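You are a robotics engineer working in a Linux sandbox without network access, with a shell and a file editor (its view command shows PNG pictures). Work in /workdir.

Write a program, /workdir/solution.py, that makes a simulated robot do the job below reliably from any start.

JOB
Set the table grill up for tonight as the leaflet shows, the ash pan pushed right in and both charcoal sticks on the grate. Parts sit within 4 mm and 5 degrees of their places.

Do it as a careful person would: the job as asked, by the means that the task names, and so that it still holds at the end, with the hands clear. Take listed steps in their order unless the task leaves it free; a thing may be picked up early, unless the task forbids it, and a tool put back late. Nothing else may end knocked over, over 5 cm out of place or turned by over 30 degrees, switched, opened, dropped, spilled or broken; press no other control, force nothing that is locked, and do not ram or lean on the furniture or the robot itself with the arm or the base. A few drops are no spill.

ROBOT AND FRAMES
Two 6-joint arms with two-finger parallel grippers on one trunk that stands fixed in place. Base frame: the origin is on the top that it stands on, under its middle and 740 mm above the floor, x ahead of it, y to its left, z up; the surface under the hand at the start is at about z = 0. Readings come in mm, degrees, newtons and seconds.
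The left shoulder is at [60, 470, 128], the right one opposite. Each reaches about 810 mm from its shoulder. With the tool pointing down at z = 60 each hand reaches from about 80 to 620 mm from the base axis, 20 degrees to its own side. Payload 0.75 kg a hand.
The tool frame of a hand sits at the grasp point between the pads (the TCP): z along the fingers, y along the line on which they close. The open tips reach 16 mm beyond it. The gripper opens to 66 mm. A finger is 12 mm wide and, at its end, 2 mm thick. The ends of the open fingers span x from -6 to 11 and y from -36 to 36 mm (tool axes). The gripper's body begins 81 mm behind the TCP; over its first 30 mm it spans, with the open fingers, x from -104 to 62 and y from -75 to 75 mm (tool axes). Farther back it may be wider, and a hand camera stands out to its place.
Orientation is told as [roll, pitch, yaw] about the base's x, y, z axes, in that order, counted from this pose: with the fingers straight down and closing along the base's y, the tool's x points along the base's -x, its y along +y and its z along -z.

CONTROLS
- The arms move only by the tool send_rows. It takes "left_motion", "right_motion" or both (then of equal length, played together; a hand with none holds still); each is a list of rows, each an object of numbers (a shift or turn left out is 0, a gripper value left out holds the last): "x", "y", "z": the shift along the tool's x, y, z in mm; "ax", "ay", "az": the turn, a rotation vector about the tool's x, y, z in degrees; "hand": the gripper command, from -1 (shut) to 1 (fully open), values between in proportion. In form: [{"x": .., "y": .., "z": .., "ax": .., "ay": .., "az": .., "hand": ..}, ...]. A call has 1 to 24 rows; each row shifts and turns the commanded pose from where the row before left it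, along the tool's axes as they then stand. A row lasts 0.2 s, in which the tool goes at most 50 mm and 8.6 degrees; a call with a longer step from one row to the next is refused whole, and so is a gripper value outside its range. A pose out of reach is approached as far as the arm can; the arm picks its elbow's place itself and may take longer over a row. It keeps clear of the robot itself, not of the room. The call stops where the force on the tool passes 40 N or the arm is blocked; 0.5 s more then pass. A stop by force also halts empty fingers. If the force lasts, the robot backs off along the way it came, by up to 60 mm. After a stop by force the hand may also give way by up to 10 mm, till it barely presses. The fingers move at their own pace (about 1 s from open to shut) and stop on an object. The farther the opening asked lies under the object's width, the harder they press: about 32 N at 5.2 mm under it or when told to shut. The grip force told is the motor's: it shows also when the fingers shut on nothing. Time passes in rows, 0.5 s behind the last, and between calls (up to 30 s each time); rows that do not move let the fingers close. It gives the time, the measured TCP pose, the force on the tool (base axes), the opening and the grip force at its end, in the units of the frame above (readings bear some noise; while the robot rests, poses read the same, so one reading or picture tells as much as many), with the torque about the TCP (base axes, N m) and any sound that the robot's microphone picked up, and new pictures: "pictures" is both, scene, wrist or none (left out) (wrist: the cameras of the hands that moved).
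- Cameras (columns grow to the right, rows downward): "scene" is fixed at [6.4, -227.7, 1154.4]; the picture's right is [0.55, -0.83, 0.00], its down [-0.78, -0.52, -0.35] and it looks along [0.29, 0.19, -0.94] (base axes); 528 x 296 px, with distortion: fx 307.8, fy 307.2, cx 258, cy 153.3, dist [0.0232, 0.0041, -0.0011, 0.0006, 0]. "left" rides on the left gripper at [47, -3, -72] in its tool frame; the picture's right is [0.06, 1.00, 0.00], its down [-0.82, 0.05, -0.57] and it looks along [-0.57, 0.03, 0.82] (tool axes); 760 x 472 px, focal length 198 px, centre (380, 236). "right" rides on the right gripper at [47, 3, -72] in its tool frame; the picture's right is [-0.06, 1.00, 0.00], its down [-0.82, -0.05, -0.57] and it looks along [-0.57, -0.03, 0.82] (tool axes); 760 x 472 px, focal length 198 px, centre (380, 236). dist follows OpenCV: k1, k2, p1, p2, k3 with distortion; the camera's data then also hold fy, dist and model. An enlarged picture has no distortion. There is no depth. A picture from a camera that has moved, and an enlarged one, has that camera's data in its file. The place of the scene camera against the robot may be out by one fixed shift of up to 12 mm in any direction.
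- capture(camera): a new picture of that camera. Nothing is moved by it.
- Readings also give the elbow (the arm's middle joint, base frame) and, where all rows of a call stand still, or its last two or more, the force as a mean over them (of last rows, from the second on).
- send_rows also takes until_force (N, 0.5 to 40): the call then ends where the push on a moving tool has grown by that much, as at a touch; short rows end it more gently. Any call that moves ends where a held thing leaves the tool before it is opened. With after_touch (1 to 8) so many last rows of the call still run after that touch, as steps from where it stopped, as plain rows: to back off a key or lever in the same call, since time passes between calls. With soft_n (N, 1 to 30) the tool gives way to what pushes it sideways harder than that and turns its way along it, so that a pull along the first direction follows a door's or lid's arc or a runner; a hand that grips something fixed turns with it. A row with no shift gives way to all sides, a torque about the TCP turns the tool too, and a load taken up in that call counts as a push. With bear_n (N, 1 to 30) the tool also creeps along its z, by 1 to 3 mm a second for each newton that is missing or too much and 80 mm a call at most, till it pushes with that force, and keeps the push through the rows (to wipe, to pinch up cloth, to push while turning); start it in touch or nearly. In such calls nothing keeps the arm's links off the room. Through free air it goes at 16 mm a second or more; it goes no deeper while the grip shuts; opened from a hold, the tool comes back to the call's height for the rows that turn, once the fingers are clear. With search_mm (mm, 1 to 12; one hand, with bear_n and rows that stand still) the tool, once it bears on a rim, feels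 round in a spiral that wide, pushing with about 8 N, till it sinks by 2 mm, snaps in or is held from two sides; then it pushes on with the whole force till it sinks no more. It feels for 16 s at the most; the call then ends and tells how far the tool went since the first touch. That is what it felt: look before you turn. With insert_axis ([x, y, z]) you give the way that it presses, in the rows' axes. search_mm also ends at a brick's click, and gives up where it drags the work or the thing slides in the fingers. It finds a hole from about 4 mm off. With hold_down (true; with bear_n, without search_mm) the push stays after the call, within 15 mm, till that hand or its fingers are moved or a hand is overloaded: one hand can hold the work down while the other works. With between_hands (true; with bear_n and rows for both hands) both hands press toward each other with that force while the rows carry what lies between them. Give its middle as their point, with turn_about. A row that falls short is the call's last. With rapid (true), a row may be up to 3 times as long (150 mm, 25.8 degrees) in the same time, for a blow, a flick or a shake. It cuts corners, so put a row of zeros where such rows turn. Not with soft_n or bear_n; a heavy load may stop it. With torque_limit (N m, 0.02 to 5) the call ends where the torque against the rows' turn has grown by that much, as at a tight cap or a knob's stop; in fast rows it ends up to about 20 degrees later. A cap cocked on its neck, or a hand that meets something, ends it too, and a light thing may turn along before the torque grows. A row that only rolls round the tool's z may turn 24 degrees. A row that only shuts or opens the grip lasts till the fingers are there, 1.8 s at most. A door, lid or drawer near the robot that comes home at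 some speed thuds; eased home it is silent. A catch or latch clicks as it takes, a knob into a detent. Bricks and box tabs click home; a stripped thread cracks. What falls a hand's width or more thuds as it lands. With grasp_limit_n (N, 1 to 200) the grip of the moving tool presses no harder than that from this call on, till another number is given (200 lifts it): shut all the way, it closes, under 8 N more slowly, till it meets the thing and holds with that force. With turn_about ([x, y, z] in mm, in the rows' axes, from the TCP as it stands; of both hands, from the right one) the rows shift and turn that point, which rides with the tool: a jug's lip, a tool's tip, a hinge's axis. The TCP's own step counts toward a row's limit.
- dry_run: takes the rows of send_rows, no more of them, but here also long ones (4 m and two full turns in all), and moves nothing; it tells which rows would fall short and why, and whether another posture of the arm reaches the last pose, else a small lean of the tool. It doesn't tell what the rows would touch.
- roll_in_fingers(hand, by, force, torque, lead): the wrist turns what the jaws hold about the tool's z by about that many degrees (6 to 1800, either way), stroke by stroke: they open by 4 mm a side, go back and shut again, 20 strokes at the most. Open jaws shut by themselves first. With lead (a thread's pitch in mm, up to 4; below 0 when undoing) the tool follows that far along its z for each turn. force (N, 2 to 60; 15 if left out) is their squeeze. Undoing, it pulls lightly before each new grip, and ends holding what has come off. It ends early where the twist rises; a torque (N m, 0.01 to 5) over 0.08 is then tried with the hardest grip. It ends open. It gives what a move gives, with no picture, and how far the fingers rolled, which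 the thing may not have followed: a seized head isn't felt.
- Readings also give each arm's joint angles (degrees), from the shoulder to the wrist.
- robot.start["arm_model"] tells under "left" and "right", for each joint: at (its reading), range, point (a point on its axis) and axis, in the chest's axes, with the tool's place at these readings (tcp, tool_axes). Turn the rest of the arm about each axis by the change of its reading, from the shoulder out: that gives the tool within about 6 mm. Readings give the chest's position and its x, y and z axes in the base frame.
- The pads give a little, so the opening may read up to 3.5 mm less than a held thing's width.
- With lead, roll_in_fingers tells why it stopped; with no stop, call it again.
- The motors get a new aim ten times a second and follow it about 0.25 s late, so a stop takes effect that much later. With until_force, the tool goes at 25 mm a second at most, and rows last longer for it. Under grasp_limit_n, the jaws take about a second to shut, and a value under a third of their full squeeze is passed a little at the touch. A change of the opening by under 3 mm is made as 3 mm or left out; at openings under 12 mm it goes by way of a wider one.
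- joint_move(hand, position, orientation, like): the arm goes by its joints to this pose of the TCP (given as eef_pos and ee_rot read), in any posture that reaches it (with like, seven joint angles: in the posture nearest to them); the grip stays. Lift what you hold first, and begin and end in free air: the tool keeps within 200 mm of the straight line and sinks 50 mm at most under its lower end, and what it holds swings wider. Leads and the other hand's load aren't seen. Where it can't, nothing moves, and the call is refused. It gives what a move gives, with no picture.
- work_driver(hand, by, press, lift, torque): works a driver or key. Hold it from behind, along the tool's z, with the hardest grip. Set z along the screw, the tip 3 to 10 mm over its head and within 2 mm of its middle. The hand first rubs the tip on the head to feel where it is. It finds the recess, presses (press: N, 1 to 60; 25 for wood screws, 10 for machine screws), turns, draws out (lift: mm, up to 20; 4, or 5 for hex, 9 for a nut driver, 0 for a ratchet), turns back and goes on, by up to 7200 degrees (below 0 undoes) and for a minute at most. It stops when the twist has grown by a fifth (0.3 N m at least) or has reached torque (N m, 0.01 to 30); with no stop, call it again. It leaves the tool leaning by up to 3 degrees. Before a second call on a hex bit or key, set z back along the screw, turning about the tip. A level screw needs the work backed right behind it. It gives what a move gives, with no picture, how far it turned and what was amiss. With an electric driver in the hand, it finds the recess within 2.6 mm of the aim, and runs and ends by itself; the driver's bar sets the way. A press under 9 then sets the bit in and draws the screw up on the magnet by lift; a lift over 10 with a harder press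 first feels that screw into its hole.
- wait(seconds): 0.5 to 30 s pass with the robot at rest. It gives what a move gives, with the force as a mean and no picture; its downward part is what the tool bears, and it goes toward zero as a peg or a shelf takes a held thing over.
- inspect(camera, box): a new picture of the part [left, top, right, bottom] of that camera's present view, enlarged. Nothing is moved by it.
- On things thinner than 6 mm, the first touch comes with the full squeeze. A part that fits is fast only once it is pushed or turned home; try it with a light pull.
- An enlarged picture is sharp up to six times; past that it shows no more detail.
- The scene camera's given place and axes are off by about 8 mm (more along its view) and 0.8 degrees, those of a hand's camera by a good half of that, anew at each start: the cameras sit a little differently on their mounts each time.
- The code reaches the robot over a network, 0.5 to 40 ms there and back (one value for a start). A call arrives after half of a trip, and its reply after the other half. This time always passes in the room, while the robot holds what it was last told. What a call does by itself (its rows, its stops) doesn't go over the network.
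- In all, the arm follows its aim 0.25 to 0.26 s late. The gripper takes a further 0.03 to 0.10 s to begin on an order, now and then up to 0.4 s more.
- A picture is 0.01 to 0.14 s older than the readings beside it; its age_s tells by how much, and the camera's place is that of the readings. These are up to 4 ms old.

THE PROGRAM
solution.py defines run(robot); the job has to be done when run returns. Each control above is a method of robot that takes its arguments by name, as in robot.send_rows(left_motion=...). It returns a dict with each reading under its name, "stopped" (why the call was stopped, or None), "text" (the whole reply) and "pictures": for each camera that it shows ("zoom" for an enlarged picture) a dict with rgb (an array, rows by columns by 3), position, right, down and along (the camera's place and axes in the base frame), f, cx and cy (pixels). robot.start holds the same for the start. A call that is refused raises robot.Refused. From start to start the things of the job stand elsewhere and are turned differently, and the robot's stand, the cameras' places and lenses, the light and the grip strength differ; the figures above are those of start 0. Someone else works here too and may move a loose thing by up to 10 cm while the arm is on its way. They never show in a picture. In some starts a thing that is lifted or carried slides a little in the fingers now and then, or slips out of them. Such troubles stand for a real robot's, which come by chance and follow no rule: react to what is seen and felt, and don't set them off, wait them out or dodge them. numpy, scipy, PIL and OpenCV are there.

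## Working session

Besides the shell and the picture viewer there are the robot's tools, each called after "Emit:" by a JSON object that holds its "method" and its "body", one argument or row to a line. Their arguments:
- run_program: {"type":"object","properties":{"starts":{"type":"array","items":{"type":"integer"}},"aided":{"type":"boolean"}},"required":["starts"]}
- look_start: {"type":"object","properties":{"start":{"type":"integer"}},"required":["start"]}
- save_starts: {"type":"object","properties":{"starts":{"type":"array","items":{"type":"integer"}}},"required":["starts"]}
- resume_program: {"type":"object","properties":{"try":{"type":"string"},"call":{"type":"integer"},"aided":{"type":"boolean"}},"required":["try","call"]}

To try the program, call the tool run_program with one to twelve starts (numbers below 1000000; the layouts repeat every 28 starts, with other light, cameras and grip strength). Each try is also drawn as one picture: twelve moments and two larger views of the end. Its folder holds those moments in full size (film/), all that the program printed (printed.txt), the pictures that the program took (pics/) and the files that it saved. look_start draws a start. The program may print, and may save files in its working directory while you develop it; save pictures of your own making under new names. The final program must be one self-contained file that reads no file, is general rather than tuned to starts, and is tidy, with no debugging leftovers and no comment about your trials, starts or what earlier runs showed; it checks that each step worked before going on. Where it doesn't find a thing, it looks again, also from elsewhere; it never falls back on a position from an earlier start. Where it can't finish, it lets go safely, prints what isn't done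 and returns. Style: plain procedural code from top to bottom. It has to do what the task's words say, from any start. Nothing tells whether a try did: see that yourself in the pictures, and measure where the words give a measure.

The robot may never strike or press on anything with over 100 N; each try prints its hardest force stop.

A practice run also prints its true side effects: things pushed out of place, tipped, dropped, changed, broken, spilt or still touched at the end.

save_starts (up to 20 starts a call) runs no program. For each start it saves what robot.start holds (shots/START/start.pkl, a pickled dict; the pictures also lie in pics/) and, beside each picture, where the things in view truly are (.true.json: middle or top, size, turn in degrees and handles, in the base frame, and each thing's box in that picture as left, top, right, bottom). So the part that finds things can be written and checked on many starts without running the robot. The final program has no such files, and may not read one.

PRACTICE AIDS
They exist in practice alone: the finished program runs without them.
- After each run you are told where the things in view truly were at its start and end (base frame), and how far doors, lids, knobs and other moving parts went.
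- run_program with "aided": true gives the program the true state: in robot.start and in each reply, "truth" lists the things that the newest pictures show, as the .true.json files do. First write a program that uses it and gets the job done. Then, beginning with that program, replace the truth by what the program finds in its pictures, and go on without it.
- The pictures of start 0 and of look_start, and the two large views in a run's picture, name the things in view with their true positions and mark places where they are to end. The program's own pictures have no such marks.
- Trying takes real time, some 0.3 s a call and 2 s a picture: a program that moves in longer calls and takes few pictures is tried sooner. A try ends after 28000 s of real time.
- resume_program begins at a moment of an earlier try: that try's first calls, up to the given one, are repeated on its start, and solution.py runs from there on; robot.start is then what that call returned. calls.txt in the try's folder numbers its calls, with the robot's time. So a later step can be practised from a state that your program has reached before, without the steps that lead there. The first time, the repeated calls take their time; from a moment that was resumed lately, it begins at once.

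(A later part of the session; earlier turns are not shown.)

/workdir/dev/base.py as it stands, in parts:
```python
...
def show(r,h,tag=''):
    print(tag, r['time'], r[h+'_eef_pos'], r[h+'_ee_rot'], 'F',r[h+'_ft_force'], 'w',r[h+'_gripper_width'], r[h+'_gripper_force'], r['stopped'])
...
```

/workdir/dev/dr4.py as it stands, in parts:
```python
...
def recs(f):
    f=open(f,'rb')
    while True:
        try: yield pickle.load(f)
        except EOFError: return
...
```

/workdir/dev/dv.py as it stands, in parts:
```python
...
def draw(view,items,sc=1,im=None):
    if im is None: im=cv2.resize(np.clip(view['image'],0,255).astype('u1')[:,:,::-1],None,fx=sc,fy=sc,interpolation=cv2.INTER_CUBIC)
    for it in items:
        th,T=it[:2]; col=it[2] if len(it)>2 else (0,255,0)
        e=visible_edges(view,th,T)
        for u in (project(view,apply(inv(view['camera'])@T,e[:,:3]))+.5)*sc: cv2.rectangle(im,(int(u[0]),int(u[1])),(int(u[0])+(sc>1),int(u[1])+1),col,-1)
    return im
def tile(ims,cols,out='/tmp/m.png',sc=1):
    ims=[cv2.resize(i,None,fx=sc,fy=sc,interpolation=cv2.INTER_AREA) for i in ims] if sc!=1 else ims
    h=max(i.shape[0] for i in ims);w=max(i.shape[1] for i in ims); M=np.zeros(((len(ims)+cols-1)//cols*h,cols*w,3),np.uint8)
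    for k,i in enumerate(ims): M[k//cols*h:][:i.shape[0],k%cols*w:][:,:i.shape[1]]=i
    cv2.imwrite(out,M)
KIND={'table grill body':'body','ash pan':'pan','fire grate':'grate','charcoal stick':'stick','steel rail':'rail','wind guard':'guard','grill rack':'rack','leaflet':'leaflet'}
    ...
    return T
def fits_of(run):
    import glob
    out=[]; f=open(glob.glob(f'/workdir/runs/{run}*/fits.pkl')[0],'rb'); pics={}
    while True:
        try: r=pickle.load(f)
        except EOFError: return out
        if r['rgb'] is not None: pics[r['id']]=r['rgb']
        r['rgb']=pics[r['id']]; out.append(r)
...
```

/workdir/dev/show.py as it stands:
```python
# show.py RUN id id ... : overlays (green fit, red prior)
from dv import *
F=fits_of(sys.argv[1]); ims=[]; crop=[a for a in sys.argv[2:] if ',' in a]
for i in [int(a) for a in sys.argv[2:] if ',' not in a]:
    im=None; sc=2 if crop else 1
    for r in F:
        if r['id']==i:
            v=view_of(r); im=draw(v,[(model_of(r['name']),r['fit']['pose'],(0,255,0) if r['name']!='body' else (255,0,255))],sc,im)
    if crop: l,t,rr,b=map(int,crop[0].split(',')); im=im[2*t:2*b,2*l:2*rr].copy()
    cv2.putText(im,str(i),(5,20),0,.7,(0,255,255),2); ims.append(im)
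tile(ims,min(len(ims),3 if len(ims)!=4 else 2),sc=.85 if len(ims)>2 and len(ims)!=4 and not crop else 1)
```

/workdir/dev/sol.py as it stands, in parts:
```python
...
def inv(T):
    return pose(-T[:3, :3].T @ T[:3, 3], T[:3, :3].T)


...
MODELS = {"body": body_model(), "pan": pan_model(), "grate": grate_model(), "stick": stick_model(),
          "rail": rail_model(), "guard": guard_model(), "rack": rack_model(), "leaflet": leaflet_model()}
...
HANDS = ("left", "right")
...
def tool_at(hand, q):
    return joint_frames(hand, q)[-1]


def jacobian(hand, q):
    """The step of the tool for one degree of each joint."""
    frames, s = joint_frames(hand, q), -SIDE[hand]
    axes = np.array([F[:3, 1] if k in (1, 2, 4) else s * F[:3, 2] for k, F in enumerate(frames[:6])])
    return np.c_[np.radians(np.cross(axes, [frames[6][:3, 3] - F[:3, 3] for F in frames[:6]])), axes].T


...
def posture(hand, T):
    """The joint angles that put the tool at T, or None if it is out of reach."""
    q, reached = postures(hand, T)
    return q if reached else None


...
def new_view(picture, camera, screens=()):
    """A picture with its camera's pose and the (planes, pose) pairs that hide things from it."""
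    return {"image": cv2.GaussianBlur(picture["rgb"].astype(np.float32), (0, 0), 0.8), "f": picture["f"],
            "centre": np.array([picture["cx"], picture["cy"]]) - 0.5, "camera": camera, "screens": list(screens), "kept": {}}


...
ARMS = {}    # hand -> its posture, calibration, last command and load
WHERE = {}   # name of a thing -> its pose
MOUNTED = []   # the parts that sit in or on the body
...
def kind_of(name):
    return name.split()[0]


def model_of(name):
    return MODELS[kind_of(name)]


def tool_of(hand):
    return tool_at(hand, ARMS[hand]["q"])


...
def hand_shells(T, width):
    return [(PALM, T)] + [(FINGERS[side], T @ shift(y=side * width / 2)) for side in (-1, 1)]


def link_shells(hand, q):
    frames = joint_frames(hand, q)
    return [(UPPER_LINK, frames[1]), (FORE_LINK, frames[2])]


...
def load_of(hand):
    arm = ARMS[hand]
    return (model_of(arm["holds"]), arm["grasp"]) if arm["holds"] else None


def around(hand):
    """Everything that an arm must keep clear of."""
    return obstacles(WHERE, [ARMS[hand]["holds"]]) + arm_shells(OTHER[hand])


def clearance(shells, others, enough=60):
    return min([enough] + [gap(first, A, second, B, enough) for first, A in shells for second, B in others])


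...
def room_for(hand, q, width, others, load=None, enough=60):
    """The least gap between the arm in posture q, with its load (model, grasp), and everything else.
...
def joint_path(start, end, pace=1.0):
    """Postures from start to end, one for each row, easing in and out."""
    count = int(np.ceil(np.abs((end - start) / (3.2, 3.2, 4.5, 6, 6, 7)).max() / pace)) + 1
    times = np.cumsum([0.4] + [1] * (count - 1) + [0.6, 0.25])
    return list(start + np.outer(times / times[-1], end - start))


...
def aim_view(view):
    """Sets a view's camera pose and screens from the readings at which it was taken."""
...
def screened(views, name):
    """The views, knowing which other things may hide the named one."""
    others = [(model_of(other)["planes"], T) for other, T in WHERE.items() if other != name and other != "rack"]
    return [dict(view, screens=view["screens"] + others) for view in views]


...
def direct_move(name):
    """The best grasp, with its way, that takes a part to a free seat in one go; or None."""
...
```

View /workdir/runs/021_start56/film.png

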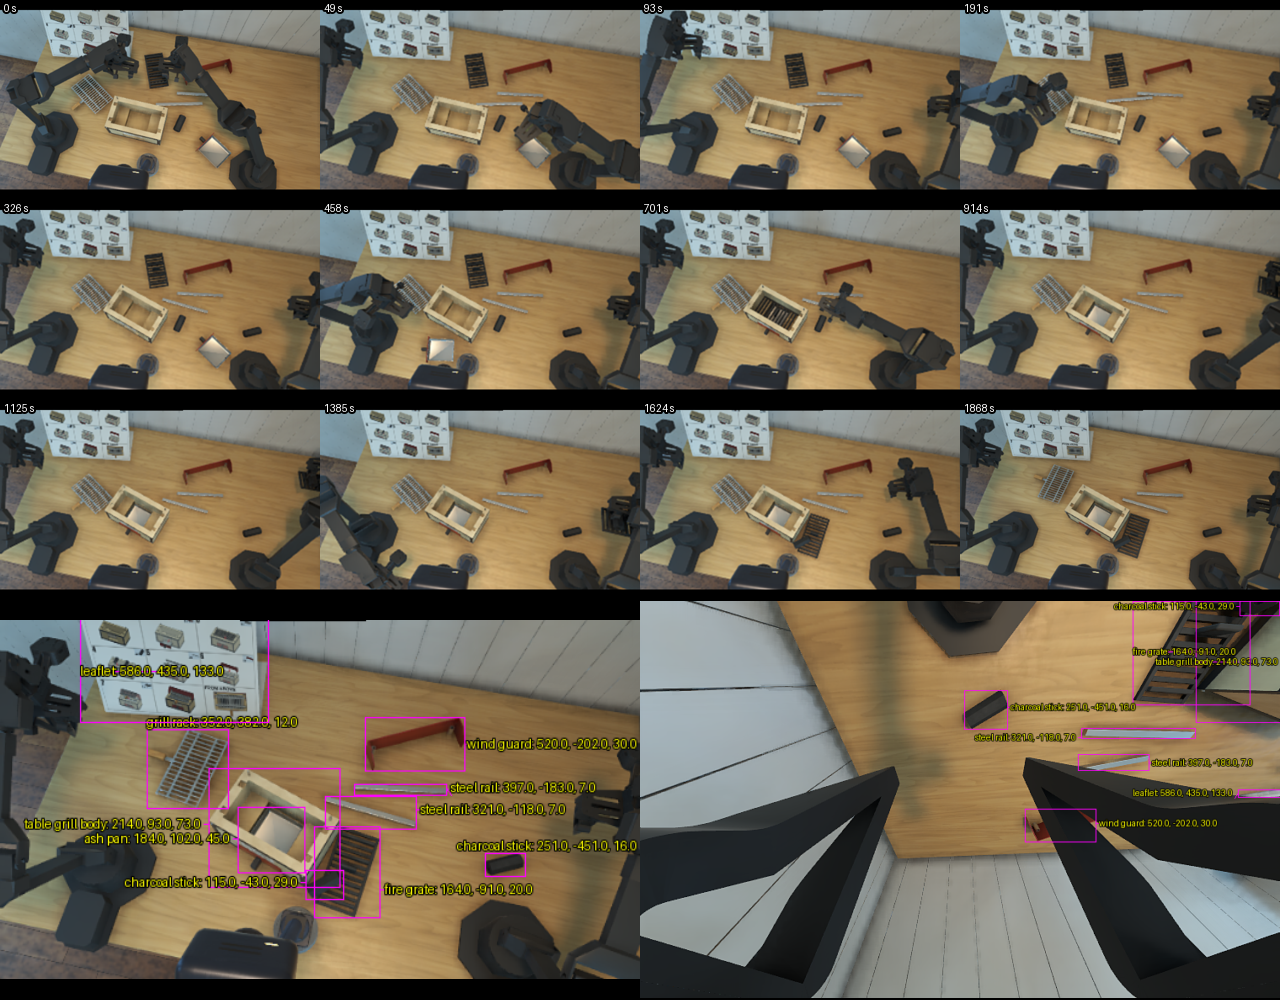

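```bash
cd /workdir; python3 - <<'EOF'
s=open('dev/dv.py').read()
a=s.index('def fits_of(')
s=s[:a]+'''def recs(run,f):
    import glob
    f=open(glob.glob(f'/workdir/runs/*{run}*/{f}.pkl')[-1],'rb')
    while True:
        try: yield pickle.load(f)
        except EOFError: return
def views_of(run): return {r['id']:r for r in recs(run,'views')}
def restore(r):
    WHERE.clear(); WHERE.update(r['where']); MOUNTED[:]=r['mounted']
    for h in HANDS: ARMS[h]=dict(r['arms'][h],read=r['read'][h],q=r['read'][h]+r['arms'][h]['offsets'],width=r['width'] if h==r['hand'] else 66,exit=None,plan=None)
def view_of(r):
    v=new_view(dict(rgb=cv2.imdecode(r['rgb'],1),f=r['f'],cx=r['centre'][0]+.5,cy=r['centre'][1]+.5),r['camera'])
    v.update(hand=r['hand'],width=r['width'],read=r['read']); return aim_view(v)
def truth_str(r,names=None): return '; '.join('%s %s y%d t%d'%(KIND[t['name']],[int(x) for x in t['centre']],t['yaw'],t['tilt']) for t in r['truth'] or [] if t['name'] in KIND and (not names or KIND[t['name']] in names))
'''
open('dev/dv.py','w').write(s)
open('dev/show.py','w').write('''# show.py RUN id id ... [l,t,r,b] [raw]: overlays
from dv import *
V=views_of(sys.argv[1]); F=list(recs(sys.argv[1],'fits')); ims=[]; crop=[a for a in sys.argv[2:] if ',' in a]
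for i in [int(a) for a in sys.argv[2:] if a.isdigit()]:
    sc=2 if crop else 1; restore(V[i]); v=view_of(V[i]); im=draw(v,[],sc)
    for r in F:
        if r['id']==i and 'raw' not in sys.argv:
            WHERE.clear(); WHERE.update(r['where'])
            im=draw(screened([v],r['name'])[0],[(model_of(r['name']),r['fit']['pose'],(0,255,0) if r['name']!='body' else (255,0,255))],sc,im)
    if crop: l,t,rr,b=map(int,crop[0].split(',')); im=im[2*t:2*b,2*l:2*rr].copy()
    cv2.putText(im,str(i),(5,20),0,.7,(0,255,255),2); ims.append(im)
tile(ims,min(len(ims),3 if len(ims)!=4 else 2),sc=.7 if len(ims)>2 and not crop else 1)
''')
EOF
awk '$1>=283 && $1<=397' runs/021_start56/log.txt | grep -v "^3[01][0-9] .*observe" | cut -c1-125 | grep -v "^36[0-9]" | head -60
```

```text
285 t622 observe stick 1 #77 0.81/0.85/170 [ 0.8 -0.5 -0.4  0.1 -0.1 -0.1]
285 t622 observe rail 2 #77 0.94/0.90/86 [-0.9  2.5 -1.4  0.2 -0.2 -0.2]
287 t625 observe stick 1 #78 0.71/0.80/170 [ 0.1 -0.   0.4  0.1 -0.1  0. ]
288 t626 ease [ 0.3 -1.2 -1.  -0.1  0.  -0.1] [0.4 2.5 4. ]
289 t628 ease [ 0.4 -1.4 -0.2 -0.1  0.  -0.2] [0.4 2.7 4.7]
290 t628 observe stick 1 #79 0.76/0.79/170 [-0.1  0.  -0.1  0.1 -0.1 -0.1]
291 t630 shut stick 1 [1.4 0.7 0.1] 31.8
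291 t630 TROUBLE the stick 1 was not gripped
319 t693 plan stick 1 right [ 0.2 -0.2 -1. ]
322 t703 observe stick 1 #88 0.74/0.76/191 [-3.5 -1.1 -0.  -0.   0.   0.9]
322 t703 observe rail 2 #88 0.91/0.87/139 [ 3.8  1.6  0.9  0.3 -0.  -0.6]
324 t705 observe stick 1 #89 0.72/0.78/191 [ 0.3 -0.3  0.2 -0.1 -0.   0.1]
325 t706 ease [ 0.3 -0.4  1.4  0.1 -0.2 -0.1] [-0.3  1.1  4.7]
326 t708 ease [-0.3  0.6  1.5  0.3 -0.1 -0. ] [0.8 2.6 4.4]
327 t709 observe stick 1 #90 0.70/0.69/191 [-0.1  0.2  0.3 -0.   0.  -0. ]
328 t710 shut stick 1 [-0.9 -0.5 -2.5] 33.5
331 t714 load stick 1 #91 0.75/0.72/177 [-2.8 -0.1  0.5 -0.1 10.1  0.2]
331 t714 TROUBLE out of the right arm's reach
335 t723 load stick 1 #92 0.79/0.75/175 [-0.1  0.   0.1 -0.1  0.4  0.1]
337 t726 ease [-0.4 -0.3 -0.9  0.2  0.1 -0.3] [1.2 0.9 8.1]
342 t731 observe stick 1 #93 0.79/0.76/191 [-3.8  0.  -0.1 -0.1  0.2  0.6]
370 t800 observe stick 1 #103 0.80/0.80/191 [-0.  -0.2  0.2 -0.1  0.2 -0. ]
371 t802 ease [-0.7 -0.4 -0.3 -0.1 -0.2 -0.3] [1.6 1.6 5.4]
372 t803 ease [ 1.  -0.6 -0.6  0.2 -0.1 -0. ] [1.3 1.4 3.6]
373 t804 observe stick 1 #104 0.72/0.71/191 [-0.1 -0.1  0.3 -0.1  0.1 -0. ]
374 t805 shut stick 1 [ 1.1 -0.2 -0.2] 34.7
377 t809 load stick 1 #105 0.73/0.69/181 [ 0.2  0.6  0.5  0.   0.  -0. ]
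380 t818 load stick 1 #106 0.67/0.65/181 [ 0.1  0.2  0.4  0.8 -0.4  0. ]
380 t818 observe body #106 0.86/0.84/198 [-0.8  1.6 -0.1  0.   0.4  0. ]
382 t820 ease [-0.9 -0.   1.1  0.3 -0.2 -0.1] [ 8.  23.2  3.3]
383 t822 ease [ 0.  -0.2  1.3  0.5 -0.1 -0. ] [ 9.  23.3  1.6]
384 t823 ease [ 0.1 -0.5 -0.   0.  -0.1 -0.2] [ 6.7 19.4  1.1]
385 t824 load stick 1 #107 0.79/0.69/182 [-0.  -0.1 -0.1 -0.5  0.3  0. ]
385 t824 observe body #107 0.77/0.63/71 [ 0.2 -0.   0.1 -0.  -0.1 -0. ]
385 t824 settled stick 1 [-0.  -0.4  0.2 -0.5 -0.5 -0.3]
386 t826 ease [ 0.6  0.1 -2.5 -0.1 -0.1 -0.1] [-0.6 -5.4  4.7]
387 t826 load stick 1 #108 0.81/0.66/174 [-0.  -0.  -0.1  0.   0.1 -0. ]
387 t826 observe body #108 0.85/0.85/56 [ 0.2 -0.5 -0.   0.1 -0.1  0.3]
387 t826 down stick 1 [-0.   0.4 -0.3  0.1 -0.3  0.2] [0.5 0.5]
393 t842 observe body #109 0.78/0.67/138 [-1.6  2.   1.1  0.7  0.2 -0.3]
393 t842 observe stick 1 #109 0.20/0.03/183 [-6.2 -4.7  2.6  0.1 -0.1  2.8]
393 t842 sits stick 1 [ 6.2  4.7 -2.6 -0.1  0.1 -2.8]
394 t845 STOP stopped in row 8 (right hand): the force on the tool passed its limit at 40 N (the readings are from after the 
396 t848 observe body #110 0.24/0.12/346 [ 2.8  2.1  1.1 -0.2  0.2  0.1]
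396 t848 TROUBLE the body is not where it should be
```

```bash
cd /workdir; sed -n '387,397p' runs/021_start56/calls.txt; cd dev; python3 -c "
from dv import *
V=views_of('021_start56')
for i in (108,109,110,111): print(i,V[i]['width'],V[i]['camera'][:3,3],truth_str(V[i],['body','grate','stick']))
for r in recs('021_start56','drives'):
    if 385<r['call']<398: print(r['call'],r['rows'],r['q'],tool_at('right',r['read'])[:3,3],r['force'])
"; python3 show.py 021_start56 79 108 109 110
```

```text
387 827.6 s send_rows
388 833.1 s send_rows
389 834.6 s send_rows
390 835.9 s send_rows
391 841.5 s send_rows
392 842.2 s send_rows
393 845.0 s send_rows
394 846.9 s send_rows
395 847.6 s send_rows
396 848.5 s joint_move
397 849.2 s joint_move
108 34.7 [243.81  28.   146.01] body [213, 99, 73] y-109 t0; grate [214, 99, 78] y-109 t0; stick [194, 46, 82] y71 t0; stick [251, -451, 16] y-154 t0
109 35.5 [244.76  26.67 186.49] body [213, 99, 73] y-109 t0; grate [215, 96, 117] y-109 t1; stick [195, 44, 122] y71 t1; stick [251, -451, 16] y-154 t0
110 35.5 [242.38  -6.27 307.16] body [214, 93, 73] y-109 t0; grate [237, 71, 241] y-120 t9; stick [207, 23, 239] y59 t8; stick [251, -451, 16] y-154 t0
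111 66.0 [275.77 606.52 447.4 ] body [214, 93, 73] y-109 t0; grate [237, -556, 314] y90 t11; stick [238, -500, 318] y-90 t11; stick [251, -451, 16] y-154 t0
386 4 [ 70.21  38.83  58.62  12.32  84.32 -86.76] [197.61  39.61  92.8 ] [-0.6 -5.4  4.7]
388 1 [ 70.25  38.62  58.54  12.42  84.5  -86.8 ] [197.7   39.61  92.7 ] [ 2.1  5.9 -0.3]
390 5 [ 70.06  38.08  55.17  12.25  88.37 -86.19] [198.21  37.31 106.7 ] [ -0.5   2.2 -11.8]
391 4 [ 69.84  37.97  51.08  12.23  92.54 -85.66] [198.2   37.49 131.19] [ -2.7  -0.2 -11.3]
395 6 [ 70.75  31.76  40.3    4.73 103.82 -72.23] [209.4   16.4  247.11] [ 3.   7.7 -8.4]
```

View /tmp/m.png

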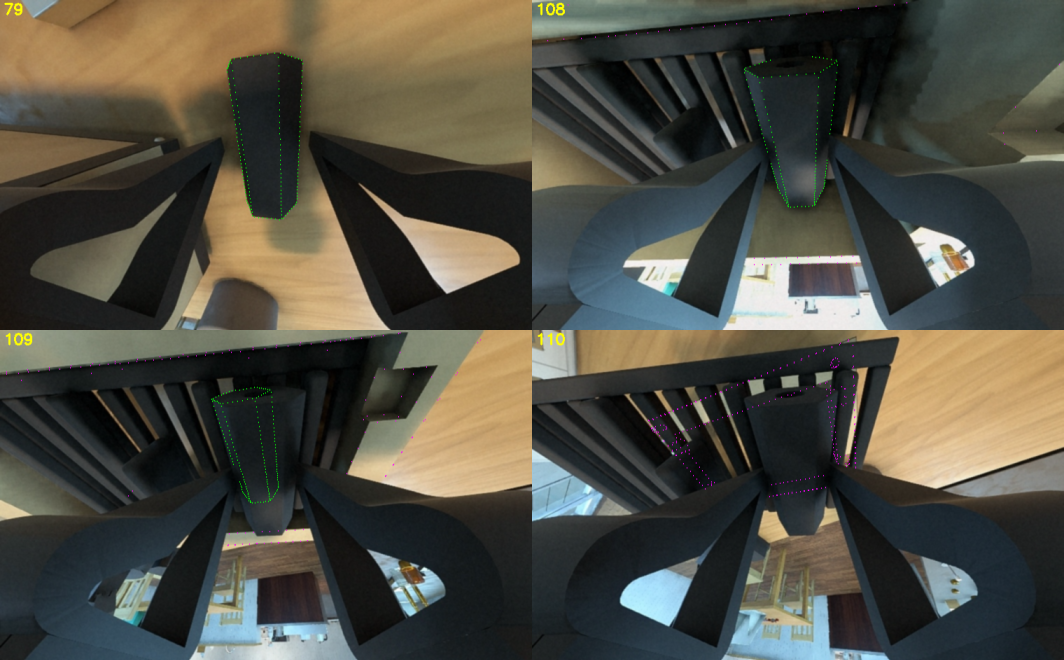

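```bash
cd /workdir; awk '$1>=156 && $1<=168' runs/021_start56/log.txt | cut -c1-125; cd dev;  python3 -c "
from dv import *
V=views_of('021_start56')
for i in (45,46,47): print(i,truth_str(V[i],['body','pan']))
"; python3 show.py 021_start56 46 47; cp /tmp/m.png /tmp/m1.png; python3 show.py 021_start57 25 24;  python3 -c "
import cv2,numpy as np
cv2.imwrite('/tmp/m.png',np.vstack([cv2.imread('/tmp/m1.png'),cv2.imread('/tmp/m.png')]))"
```

```text
156 t384 shut pan [-0.1 -0.8 -5.9] 13.3
159 t388 load pan #45 0.83/0.75/79 [-0.1  0.1  1.2  0.8 -0.8  0.4]
163 t401 load pan #46 0.74/0.66/79 [-0.5  0.  -0.1  0.   0.4  0.3]
163 t401 observe body #46 0.62/0.59/79 [ 0.9 -1.8 -0.3  0.  -0.2  0.1]
165 t403 ease [ 0.3  0.8  0.4  0.2 -0.1 -0. ] [-1.7 -4.8 -1.5]
166 t404 load pan #47 0.76/0.62/78 [-0.1  0.4  2.6  2.4 -0.1  0.1]
166 t404 observe body #47 0.58/0.57/65 [ 0.   0.1  0.2 -0.1 -0.  -0. ]
167 t405 settled pan [ 0.5 -0.   0.1  0.2  0.  -0.1]
168 t406 ease [ 8.5 -0.6 -0.4  0.3 -0.5 -0.2] [-4.  10.3 -0.3]
168 t406 TROUBLE the pan caught on its way in
45 body [213, 99, 73] y-109 t0; pan [127, -192, 66] y-178 t1
46 body [213, 99, 73] y-109 t0; pan [50, 157, 46] y-109 t1
47 body [213, 99, 73] y-109 t0; pan [64, 149, 47] y-109 t1
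```

View /tmp/m.png

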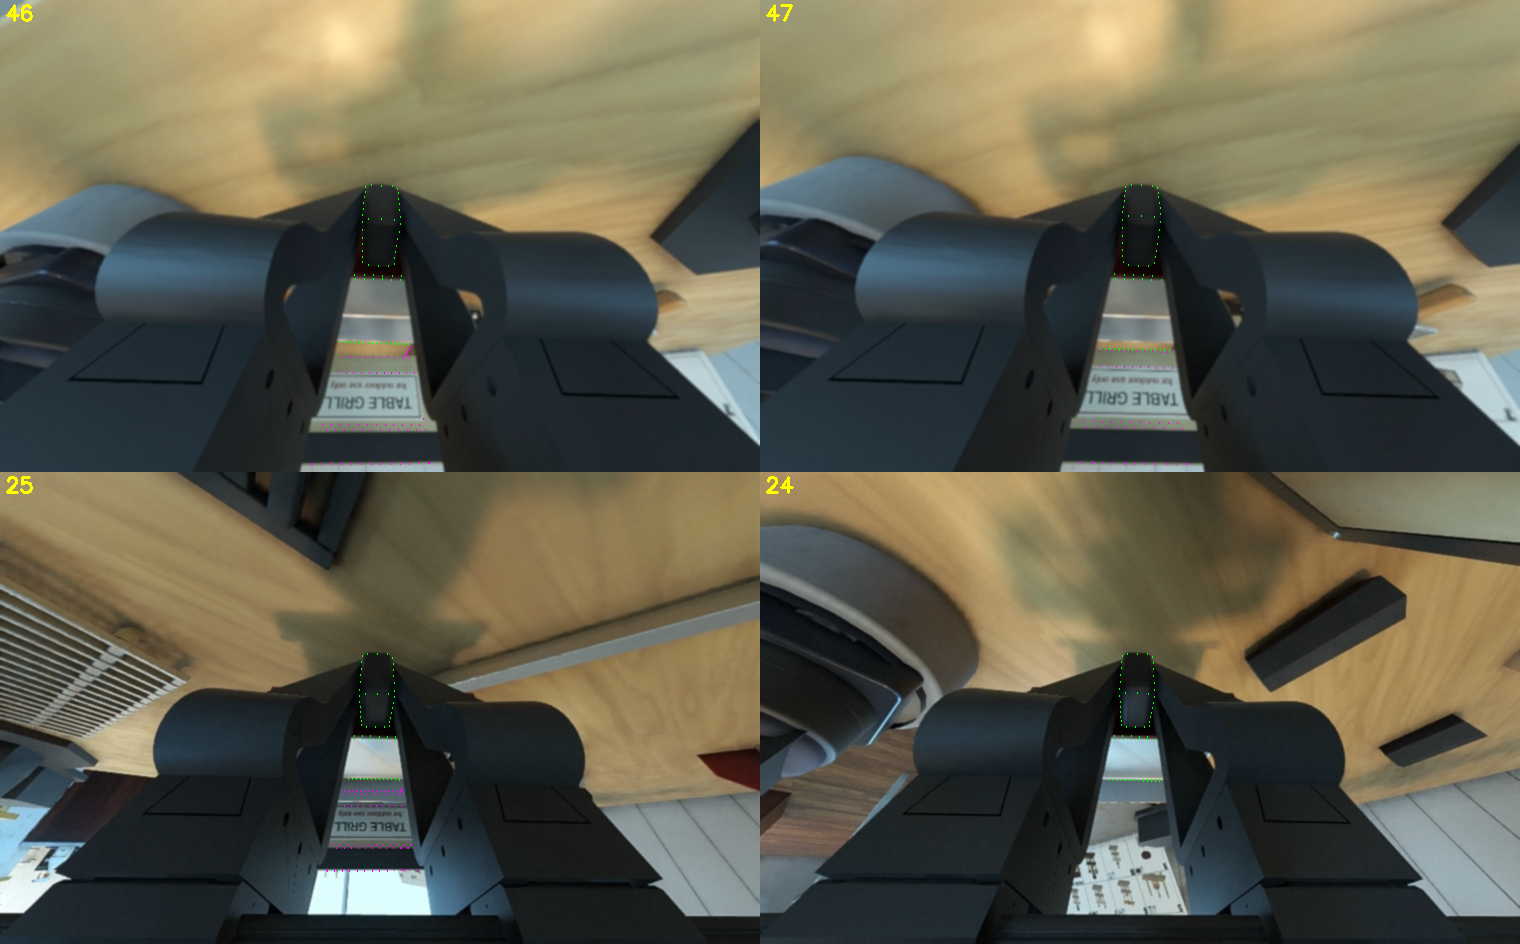

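```bash
cd /workdir/dev; cat > dr6.py <<'EOF'
from dr4 import *
W={'grate':.45,'guard':.15,'rail':.12,'rack':.12,'stick':.08,'pan':.05}
def feats(r):
    w=W[kind_of(r['holds'])] if r['holds'] else 0
    g=np.zeros(6); g[1]=(0.94*r['te'][1]+2.06*r['tw'][1]); g[2]=1.6*r['tw'][2]; g[3:5]=3*r['th'][3:5]
    g=g*(1+w); s=r['way']
    return g,s
def run(mode,ql,ml,R2=0.12**2,show=True):
    E=[];Ez=[]
    for key in sorted({(r['run'],r['hand']) for r in R}):
        S=[r for r in R if (r['run'],r['hand'])==key and r['holds']!='body']
        x=np.tile([1,0,0.17,0.62,0,0],(6,1)).astype(float); x[2,2:4]=.33,.2; x[1,2]=0.02; x[4:,2]=.2; x[3,2]=.12
        P=np.tile(np.diag([.1,.05,.08,.15,ml,ml])**2,(6,1,1)); last=None
        for r in S:
            g,s=feats(r); H=np.c_[g,np.ones(6),s,s*abs(g),s>0,s<0]
            if last is not None:
                k=np.exp(-np.abs(r['q']-last)/ql)*0.97
                for j in range(6):
                    A=np.diag([1,1,1,1,k[j],k[j]]); x[j]=A@x[j]; P[j]=A@P[j]@A+np.diag([0,0,0,0,1,1])*ml**2*(1-k[j]**2)
            last=r['q']
            moved=s*(r['read']-r['start'])>0.15
            err=r['need']-(H*x).sum(1) if mode else r['q']-r['read']
            err=np.where(s!=0,err,0)
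            if r['rows']<8 and not r['free'] and np.abs(r['q']-r['start']).max()>1.5:
                d=jacobian(r['hand'],r['q'])@np.where(moved,err,0); E.append([np.hypot(*d[:2]),abs(d[2])])
            for j in range(6):
                if moved[j]:
                    Sv=H[j]@P[j]@H[j]+R2; e=r['need'][j]-H[j]@x[j]; Sv=max(Sv,e*e/6)
                    K=P[j]@H[j]/Sv; x[j]+=K*e; P[j]-=np.outer(K,K)*Sv
        if show: print(key,x[1,:4],x[2,:4],x[0,2],x[4,2])
    E=np.array(E); print(mode,ql,ml,len(E),'across p50/90/98',np.percentile(E[:,0],[50,90,98]),'z',np.percentile(E[:,1],[50,90,98]))
run(0,1,.1,show=False)
run(1,10,.001)
for ql in (1,3,10,40): run(1,ql,.15,0.1**2,show=False)
EOF
python3 dr6.py 021
```

```text
0 1 0.1 1538 across p50/90/98 [0.83 1.94 3.27] z [1.03 3.26 6.82]
('021_start56', 'left') [0.97 0.02 0.14 0.56] [ 0.99 -0.07  0.28  0.28] 0.1921613110066682 0.1864797391408953
('021_start56', 'right') [ 0.88 -0.14  0.18  0.55] [ 1.1  -0.04  0.42  0.08] 0.16696482968800688 0.20677340904442837
('021_start57', 'left') [1.   0.02 0.21 0.55] [ 0.84 -0.07  0.33  0.12] 0.15410012591942565 0.23096160525914966
('021_start57', 'right') [ 0.98 -0.03  0.11  0.61] [0.98 0.01 0.29 0.17] 0.13420283819063666 0.15956338597392433
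('021_start58', 'left') [ 0.89 -0.05  0.15  0.51] [1.02 0.02 0.3  0.22] 0.13430671972211408 0.11230092364317323
('021_start58', 'right') [1.01 0.04 0.16 0.57] [ 0.83 -0.    0.32  0.24] 0.15652397536232887 0.17683580208908486
('021_start63', 'left') [1.02 0.02 0.19 0.53] [ 0.96 -0.01  0.39  0.21] 0.171613580820556 0.18231012320289158
('021_start63', 'right') [0.98 0.06 0.22 0.51] [ 0.92 -0.11  0.4   0.26] 0.09683115636488207 0.1816603219259546
('021_start70', 'left') [ 0.94 -0.06  0.22  0.55] [ 0.75 -0.06  0.34  0.44] 0.16822810773073646 0.19923722607813002
('021_start70', 'right') [1.09 0.01 0.06 0.77] [ 1.01 -0.01  0.33  0.22] 0.21032174811030546 0.18482992202444834
('021_start76', 'left') [ 0.98 -0.01  0.23  0.5 ] [ 1.   -0.03  0.29  0.34] 0.17491107616544668 0.17010532206999435
('021_start76', 'right') [ 1.08 -0.02  0.03  0.72] [1.01 0.02 0.35 0.21] 0.1393290778398897 0.13199875806113623
1 10 0.001 1538 across p50/90/98 [0.76 1.75 2.75] z [0.88 2.42 4.2 ]
1 1 0.15 1538 across p50/90/98 [0.7  1.61 2.62] z [0.86 2.38 4.17]
1 3 0.15 1538 across p50/90/98 [0.67 1.54 2.54] z [0.77 2.24 4.14]
1 10 0.15 1538 across p50/90/98 [0.64 1.47 2.36] z [0.7  2.06 4.32]
1 40 0.15 1538 across p50/90/98 [0.61 1.43 2.5 ] z [0.67 2.01 4.46]
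```

```bash
cd /workdir/dev; cat > dr7.py <<'EOF'
from dr4 import *
W={'grate':.45,'guard':.15,'rail':.12,'rack':.12,'stick':.08,'pan':.05}
def base(r,mode):
    w=W[kind_of(r['holds'])] if r['holds'] else 0
    g=np.zeros(6); g[1]=(0.94*r['te'][1]+2.06*r['tw'][1]); g[2]=1.55*r['tw'][2]
    if mode: g[3:5]=3*r['th'][3:5]
    g=g*(1+w)
    return g+r['way']*(np.array([.16,.17,.33,.14,.18,.2])+np.array([0,.56,.22,0,0,0])*abs(g))
def run(gain,ql,mode=1,cl=.4):
    E=[]
    for key in sorted({(r['run'],r['hand']) for r in R}):
        S=[r for r in R if (r['run'],r['hand'])==key and r['holds']!='body']; L=np.zeros((3,6))
        for r in S:
            s=r['way']; L*=np.exp(-np.abs(r['q']-r['start'])/ql)
            moved=s*(r['read']-r['start'])>0.15
            err=np.where(s!=0,r['need']-base(r,mode)-L[s,range(6)],0)
            if r['rows']<8 and not r['free'] and np.abs(r['q']-r['start']).max()>1.5:
                d=jacobian(r['hand'],r['q'])@np.where(moved,err,0); E.append([np.hypot(*d[:2]),abs(d[2])])
            L[s,range(6)]+=gain*np.clip(err,-cl,cl)*moved
    E=np.array(E); print(gain,ql,mode,'across p50/90/98',np.percentile(E[:,0],[50,90,98]),'z',np.percentile(E[:,1],[50,90,98]))
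run(0,1); run(0,1,0)
for gain in (.2,.35,.5):
    for ql in (10,40,1e4): run(gain,ql)
run(.35,40,0)
# residual structure
S=[r for r in R if r['run'].endswith('57') and r['hand']=='left' and r['way'][0]*(r['read'][0]-r['start'][0])>.3]
a=np.array([(r['q'][0],r['need'][0]*r['way'][0],r['way'][0],abs(r['q'][0]-r['start'][0])/r['rows']) for r in S]); 
for lo,hi in ((0,.2),(.2,.5),(.5,1),(1,5)): m=(a[:,3]>lo)&(a[:,3]<=hi); print(lo,hi,m.sum(),a[m,1].mean(),a[m,1].std())
EOF
python3 dr7.py 021
```

```text
0 1 1 across p50/90/98 [0.77 1.82 2.85] z [0.91 2.38 4.58]
0 1 0 across p50/90/98 [0.8  1.87 2.92] z [0.92 2.38 4.56]
0.2 10 1 across p50/90/98 [0.67 1.55 2.56] z [0.77 2.22 4.24]
0.2 40 1 across p50/90/98 [0.6  1.42 2.4 ] z [0.7  2.   4.26]
0.2 10000.0 1 across p50/90/98 [0.61 1.43 2.54] z [0.7  1.99 4.03]
0.35 10 1 across p50/90/98 [0.63 1.48 2.4 ] z [0.72 2.09 4.35]
0.35 40 1 across p50/90/98 [0.59 1.39 2.37] z [0.67 2.01 4.31]
0.35 10000.0 1 across p50/90/98 [0.61 1.49 2.87] z [0.66 2.07 4.34]
0.5 10 1 across p50/90/98 [0.62 1.45 2.4 ] z [0.69 2.07 4.45]
0.5 40 1 across p50/90/98 [0.6  1.4  2.41] z [0.67 2.03 4.34]
0.5 10000.0 1 across p50/90/98 [0.61 1.57 2.96] z [0.67 2.16 4.53]
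0.35 40 0 across p50/90/98 [0.6  1.41 2.55] z [0.68 2.   4.25]
0 0.2 123 0.13375377237886812 0.13531233242742255
0.2 0.5 29 0.1973026649692539 0.17227925669564043
0.5 1 10 0.12449149169847833 0.15123066666067442
1 5 88 0.1805736101699726 0.1916004952449208
```

```bash
cd /workdir; grep "plan\|aside\|TROUBLE" runs/021_start63/log.txt | cut -c1-130 | sed -n 3,12p; cd dev; python3 -c "
from dv import *
V=views_of('021_start63')
restore(V[37]); p=direct_move('grate'); print(p['hand'],p['held'][:3,2])
restore(V[40]); h='right'; a=ARMS[h]; print(a['q'],tool_of(h)[:3,3]); T=p['way'][0]@a['grasp']; g=posture(h,T); print(g,T[:3,3])
o=around(h)
for q in [a['q']]+joint_path(a['q'],g)[::3]+[g]:
    T=tool_at(h,q); mv=hand_shells(T,8)+[(MODELS['grate'],T@inv(a['grasp']))]; L=link_shells(h,q)
    print(q.round(),T[:3,3].round(),'%.0f'%room_for(h,q,8,o,load_of(h)),[round(clearance(mv,[x])) for x in o],round(clearance(mv,L[:1])),round(clearance(L[1:],o)))
print(list(WHERE), ARMS['left']['q'])
"
```

```text
104 t242 aside grate ('left', (0, 0), array([-0. , -0.2, -1. ]), array([201.7,  31.2]))
126 t280 plan grate right [ 0.   0.2 -1. ]
140 t308 TROUBLE no free way for the right arm
142 t310 TROUBLE no free way for the right arm
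144 t312 TROUBLE no free way for the right arm
179 t392 plan grate right [ 0.  0. -1.]
196 t426 TROUBLE the grate caught on its way in
230 t506 plan grate right [ 0.  0. -1.]
240 t526 TROUBLE the right arm was stopped in row 6 (right hand): the held thing left the tool; the commanded pose is now the meas
265 t590 plan grate right [ 0.  0. -1.]
right [ 0.    0.17 -0.98]
[ 71.61  33.68  68.71   8.89  74.42 -67.32] [195.97  33.34  82.98]
[ 48.06  24.86  64.24   4.96  82.22 -29.86] [388.3  -78.98 183.16]
[ 72.  34.  69.   9.  74. -67.] [196.  33.  83.] 14 [40, 60, 60, 17, 60, 60, 36, 60, 60, 60, 60, 60, 60, 60, 60, 60, 60] 60 60
[ 71.  33.  69.   9.  75. -66.] [205.  31.  87.] 8 [48, 60, 60, 8, 60, 60, 38, 60, 60, 60, 60, 60, 60, 60, 60, 60, 60] 60 60
[ 63.  30.  67.   7.  77. -54.] [274.   4. 120.] -11 [60, 60, 60, -11, 60, 35, 60, 60, 60, 60, 60, 60, 60, 60, 60, 60, 60] 60 60
[ 55.  28.  66.   6.  80. -41.] [336. -34. 152.] -8 [60, 60, 60, -8, 60, 56, 60, 60, 60, 60, 60, 60, 60, 60, 60, 60, 60] 60 60
[ 49.  25.  64.   5.  82. -31.] [384. -75. 180.] 11 [60, 60, 60, 11, 60, 60, 60, 60, 60, 60, 60, 60, 60, 60, 60, 60, 60] 60 60
[ 48.  25.  64.   5.  82. -30.] [388. -79. 183.] 11 [60, 60, 60, 11, 60, 60, 60, 60, 60, 60, 60, 60, 60, 60, 60, 60, 60] 60 60
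['body', 'leaflet', 'pan', 'grate', 'rack', 'rail 1', 'rail 2', 'stick 1', 'stick 2', 'guard'] [ -9.15 -27.92  96.81   0.07 111.26  -9.17]
```

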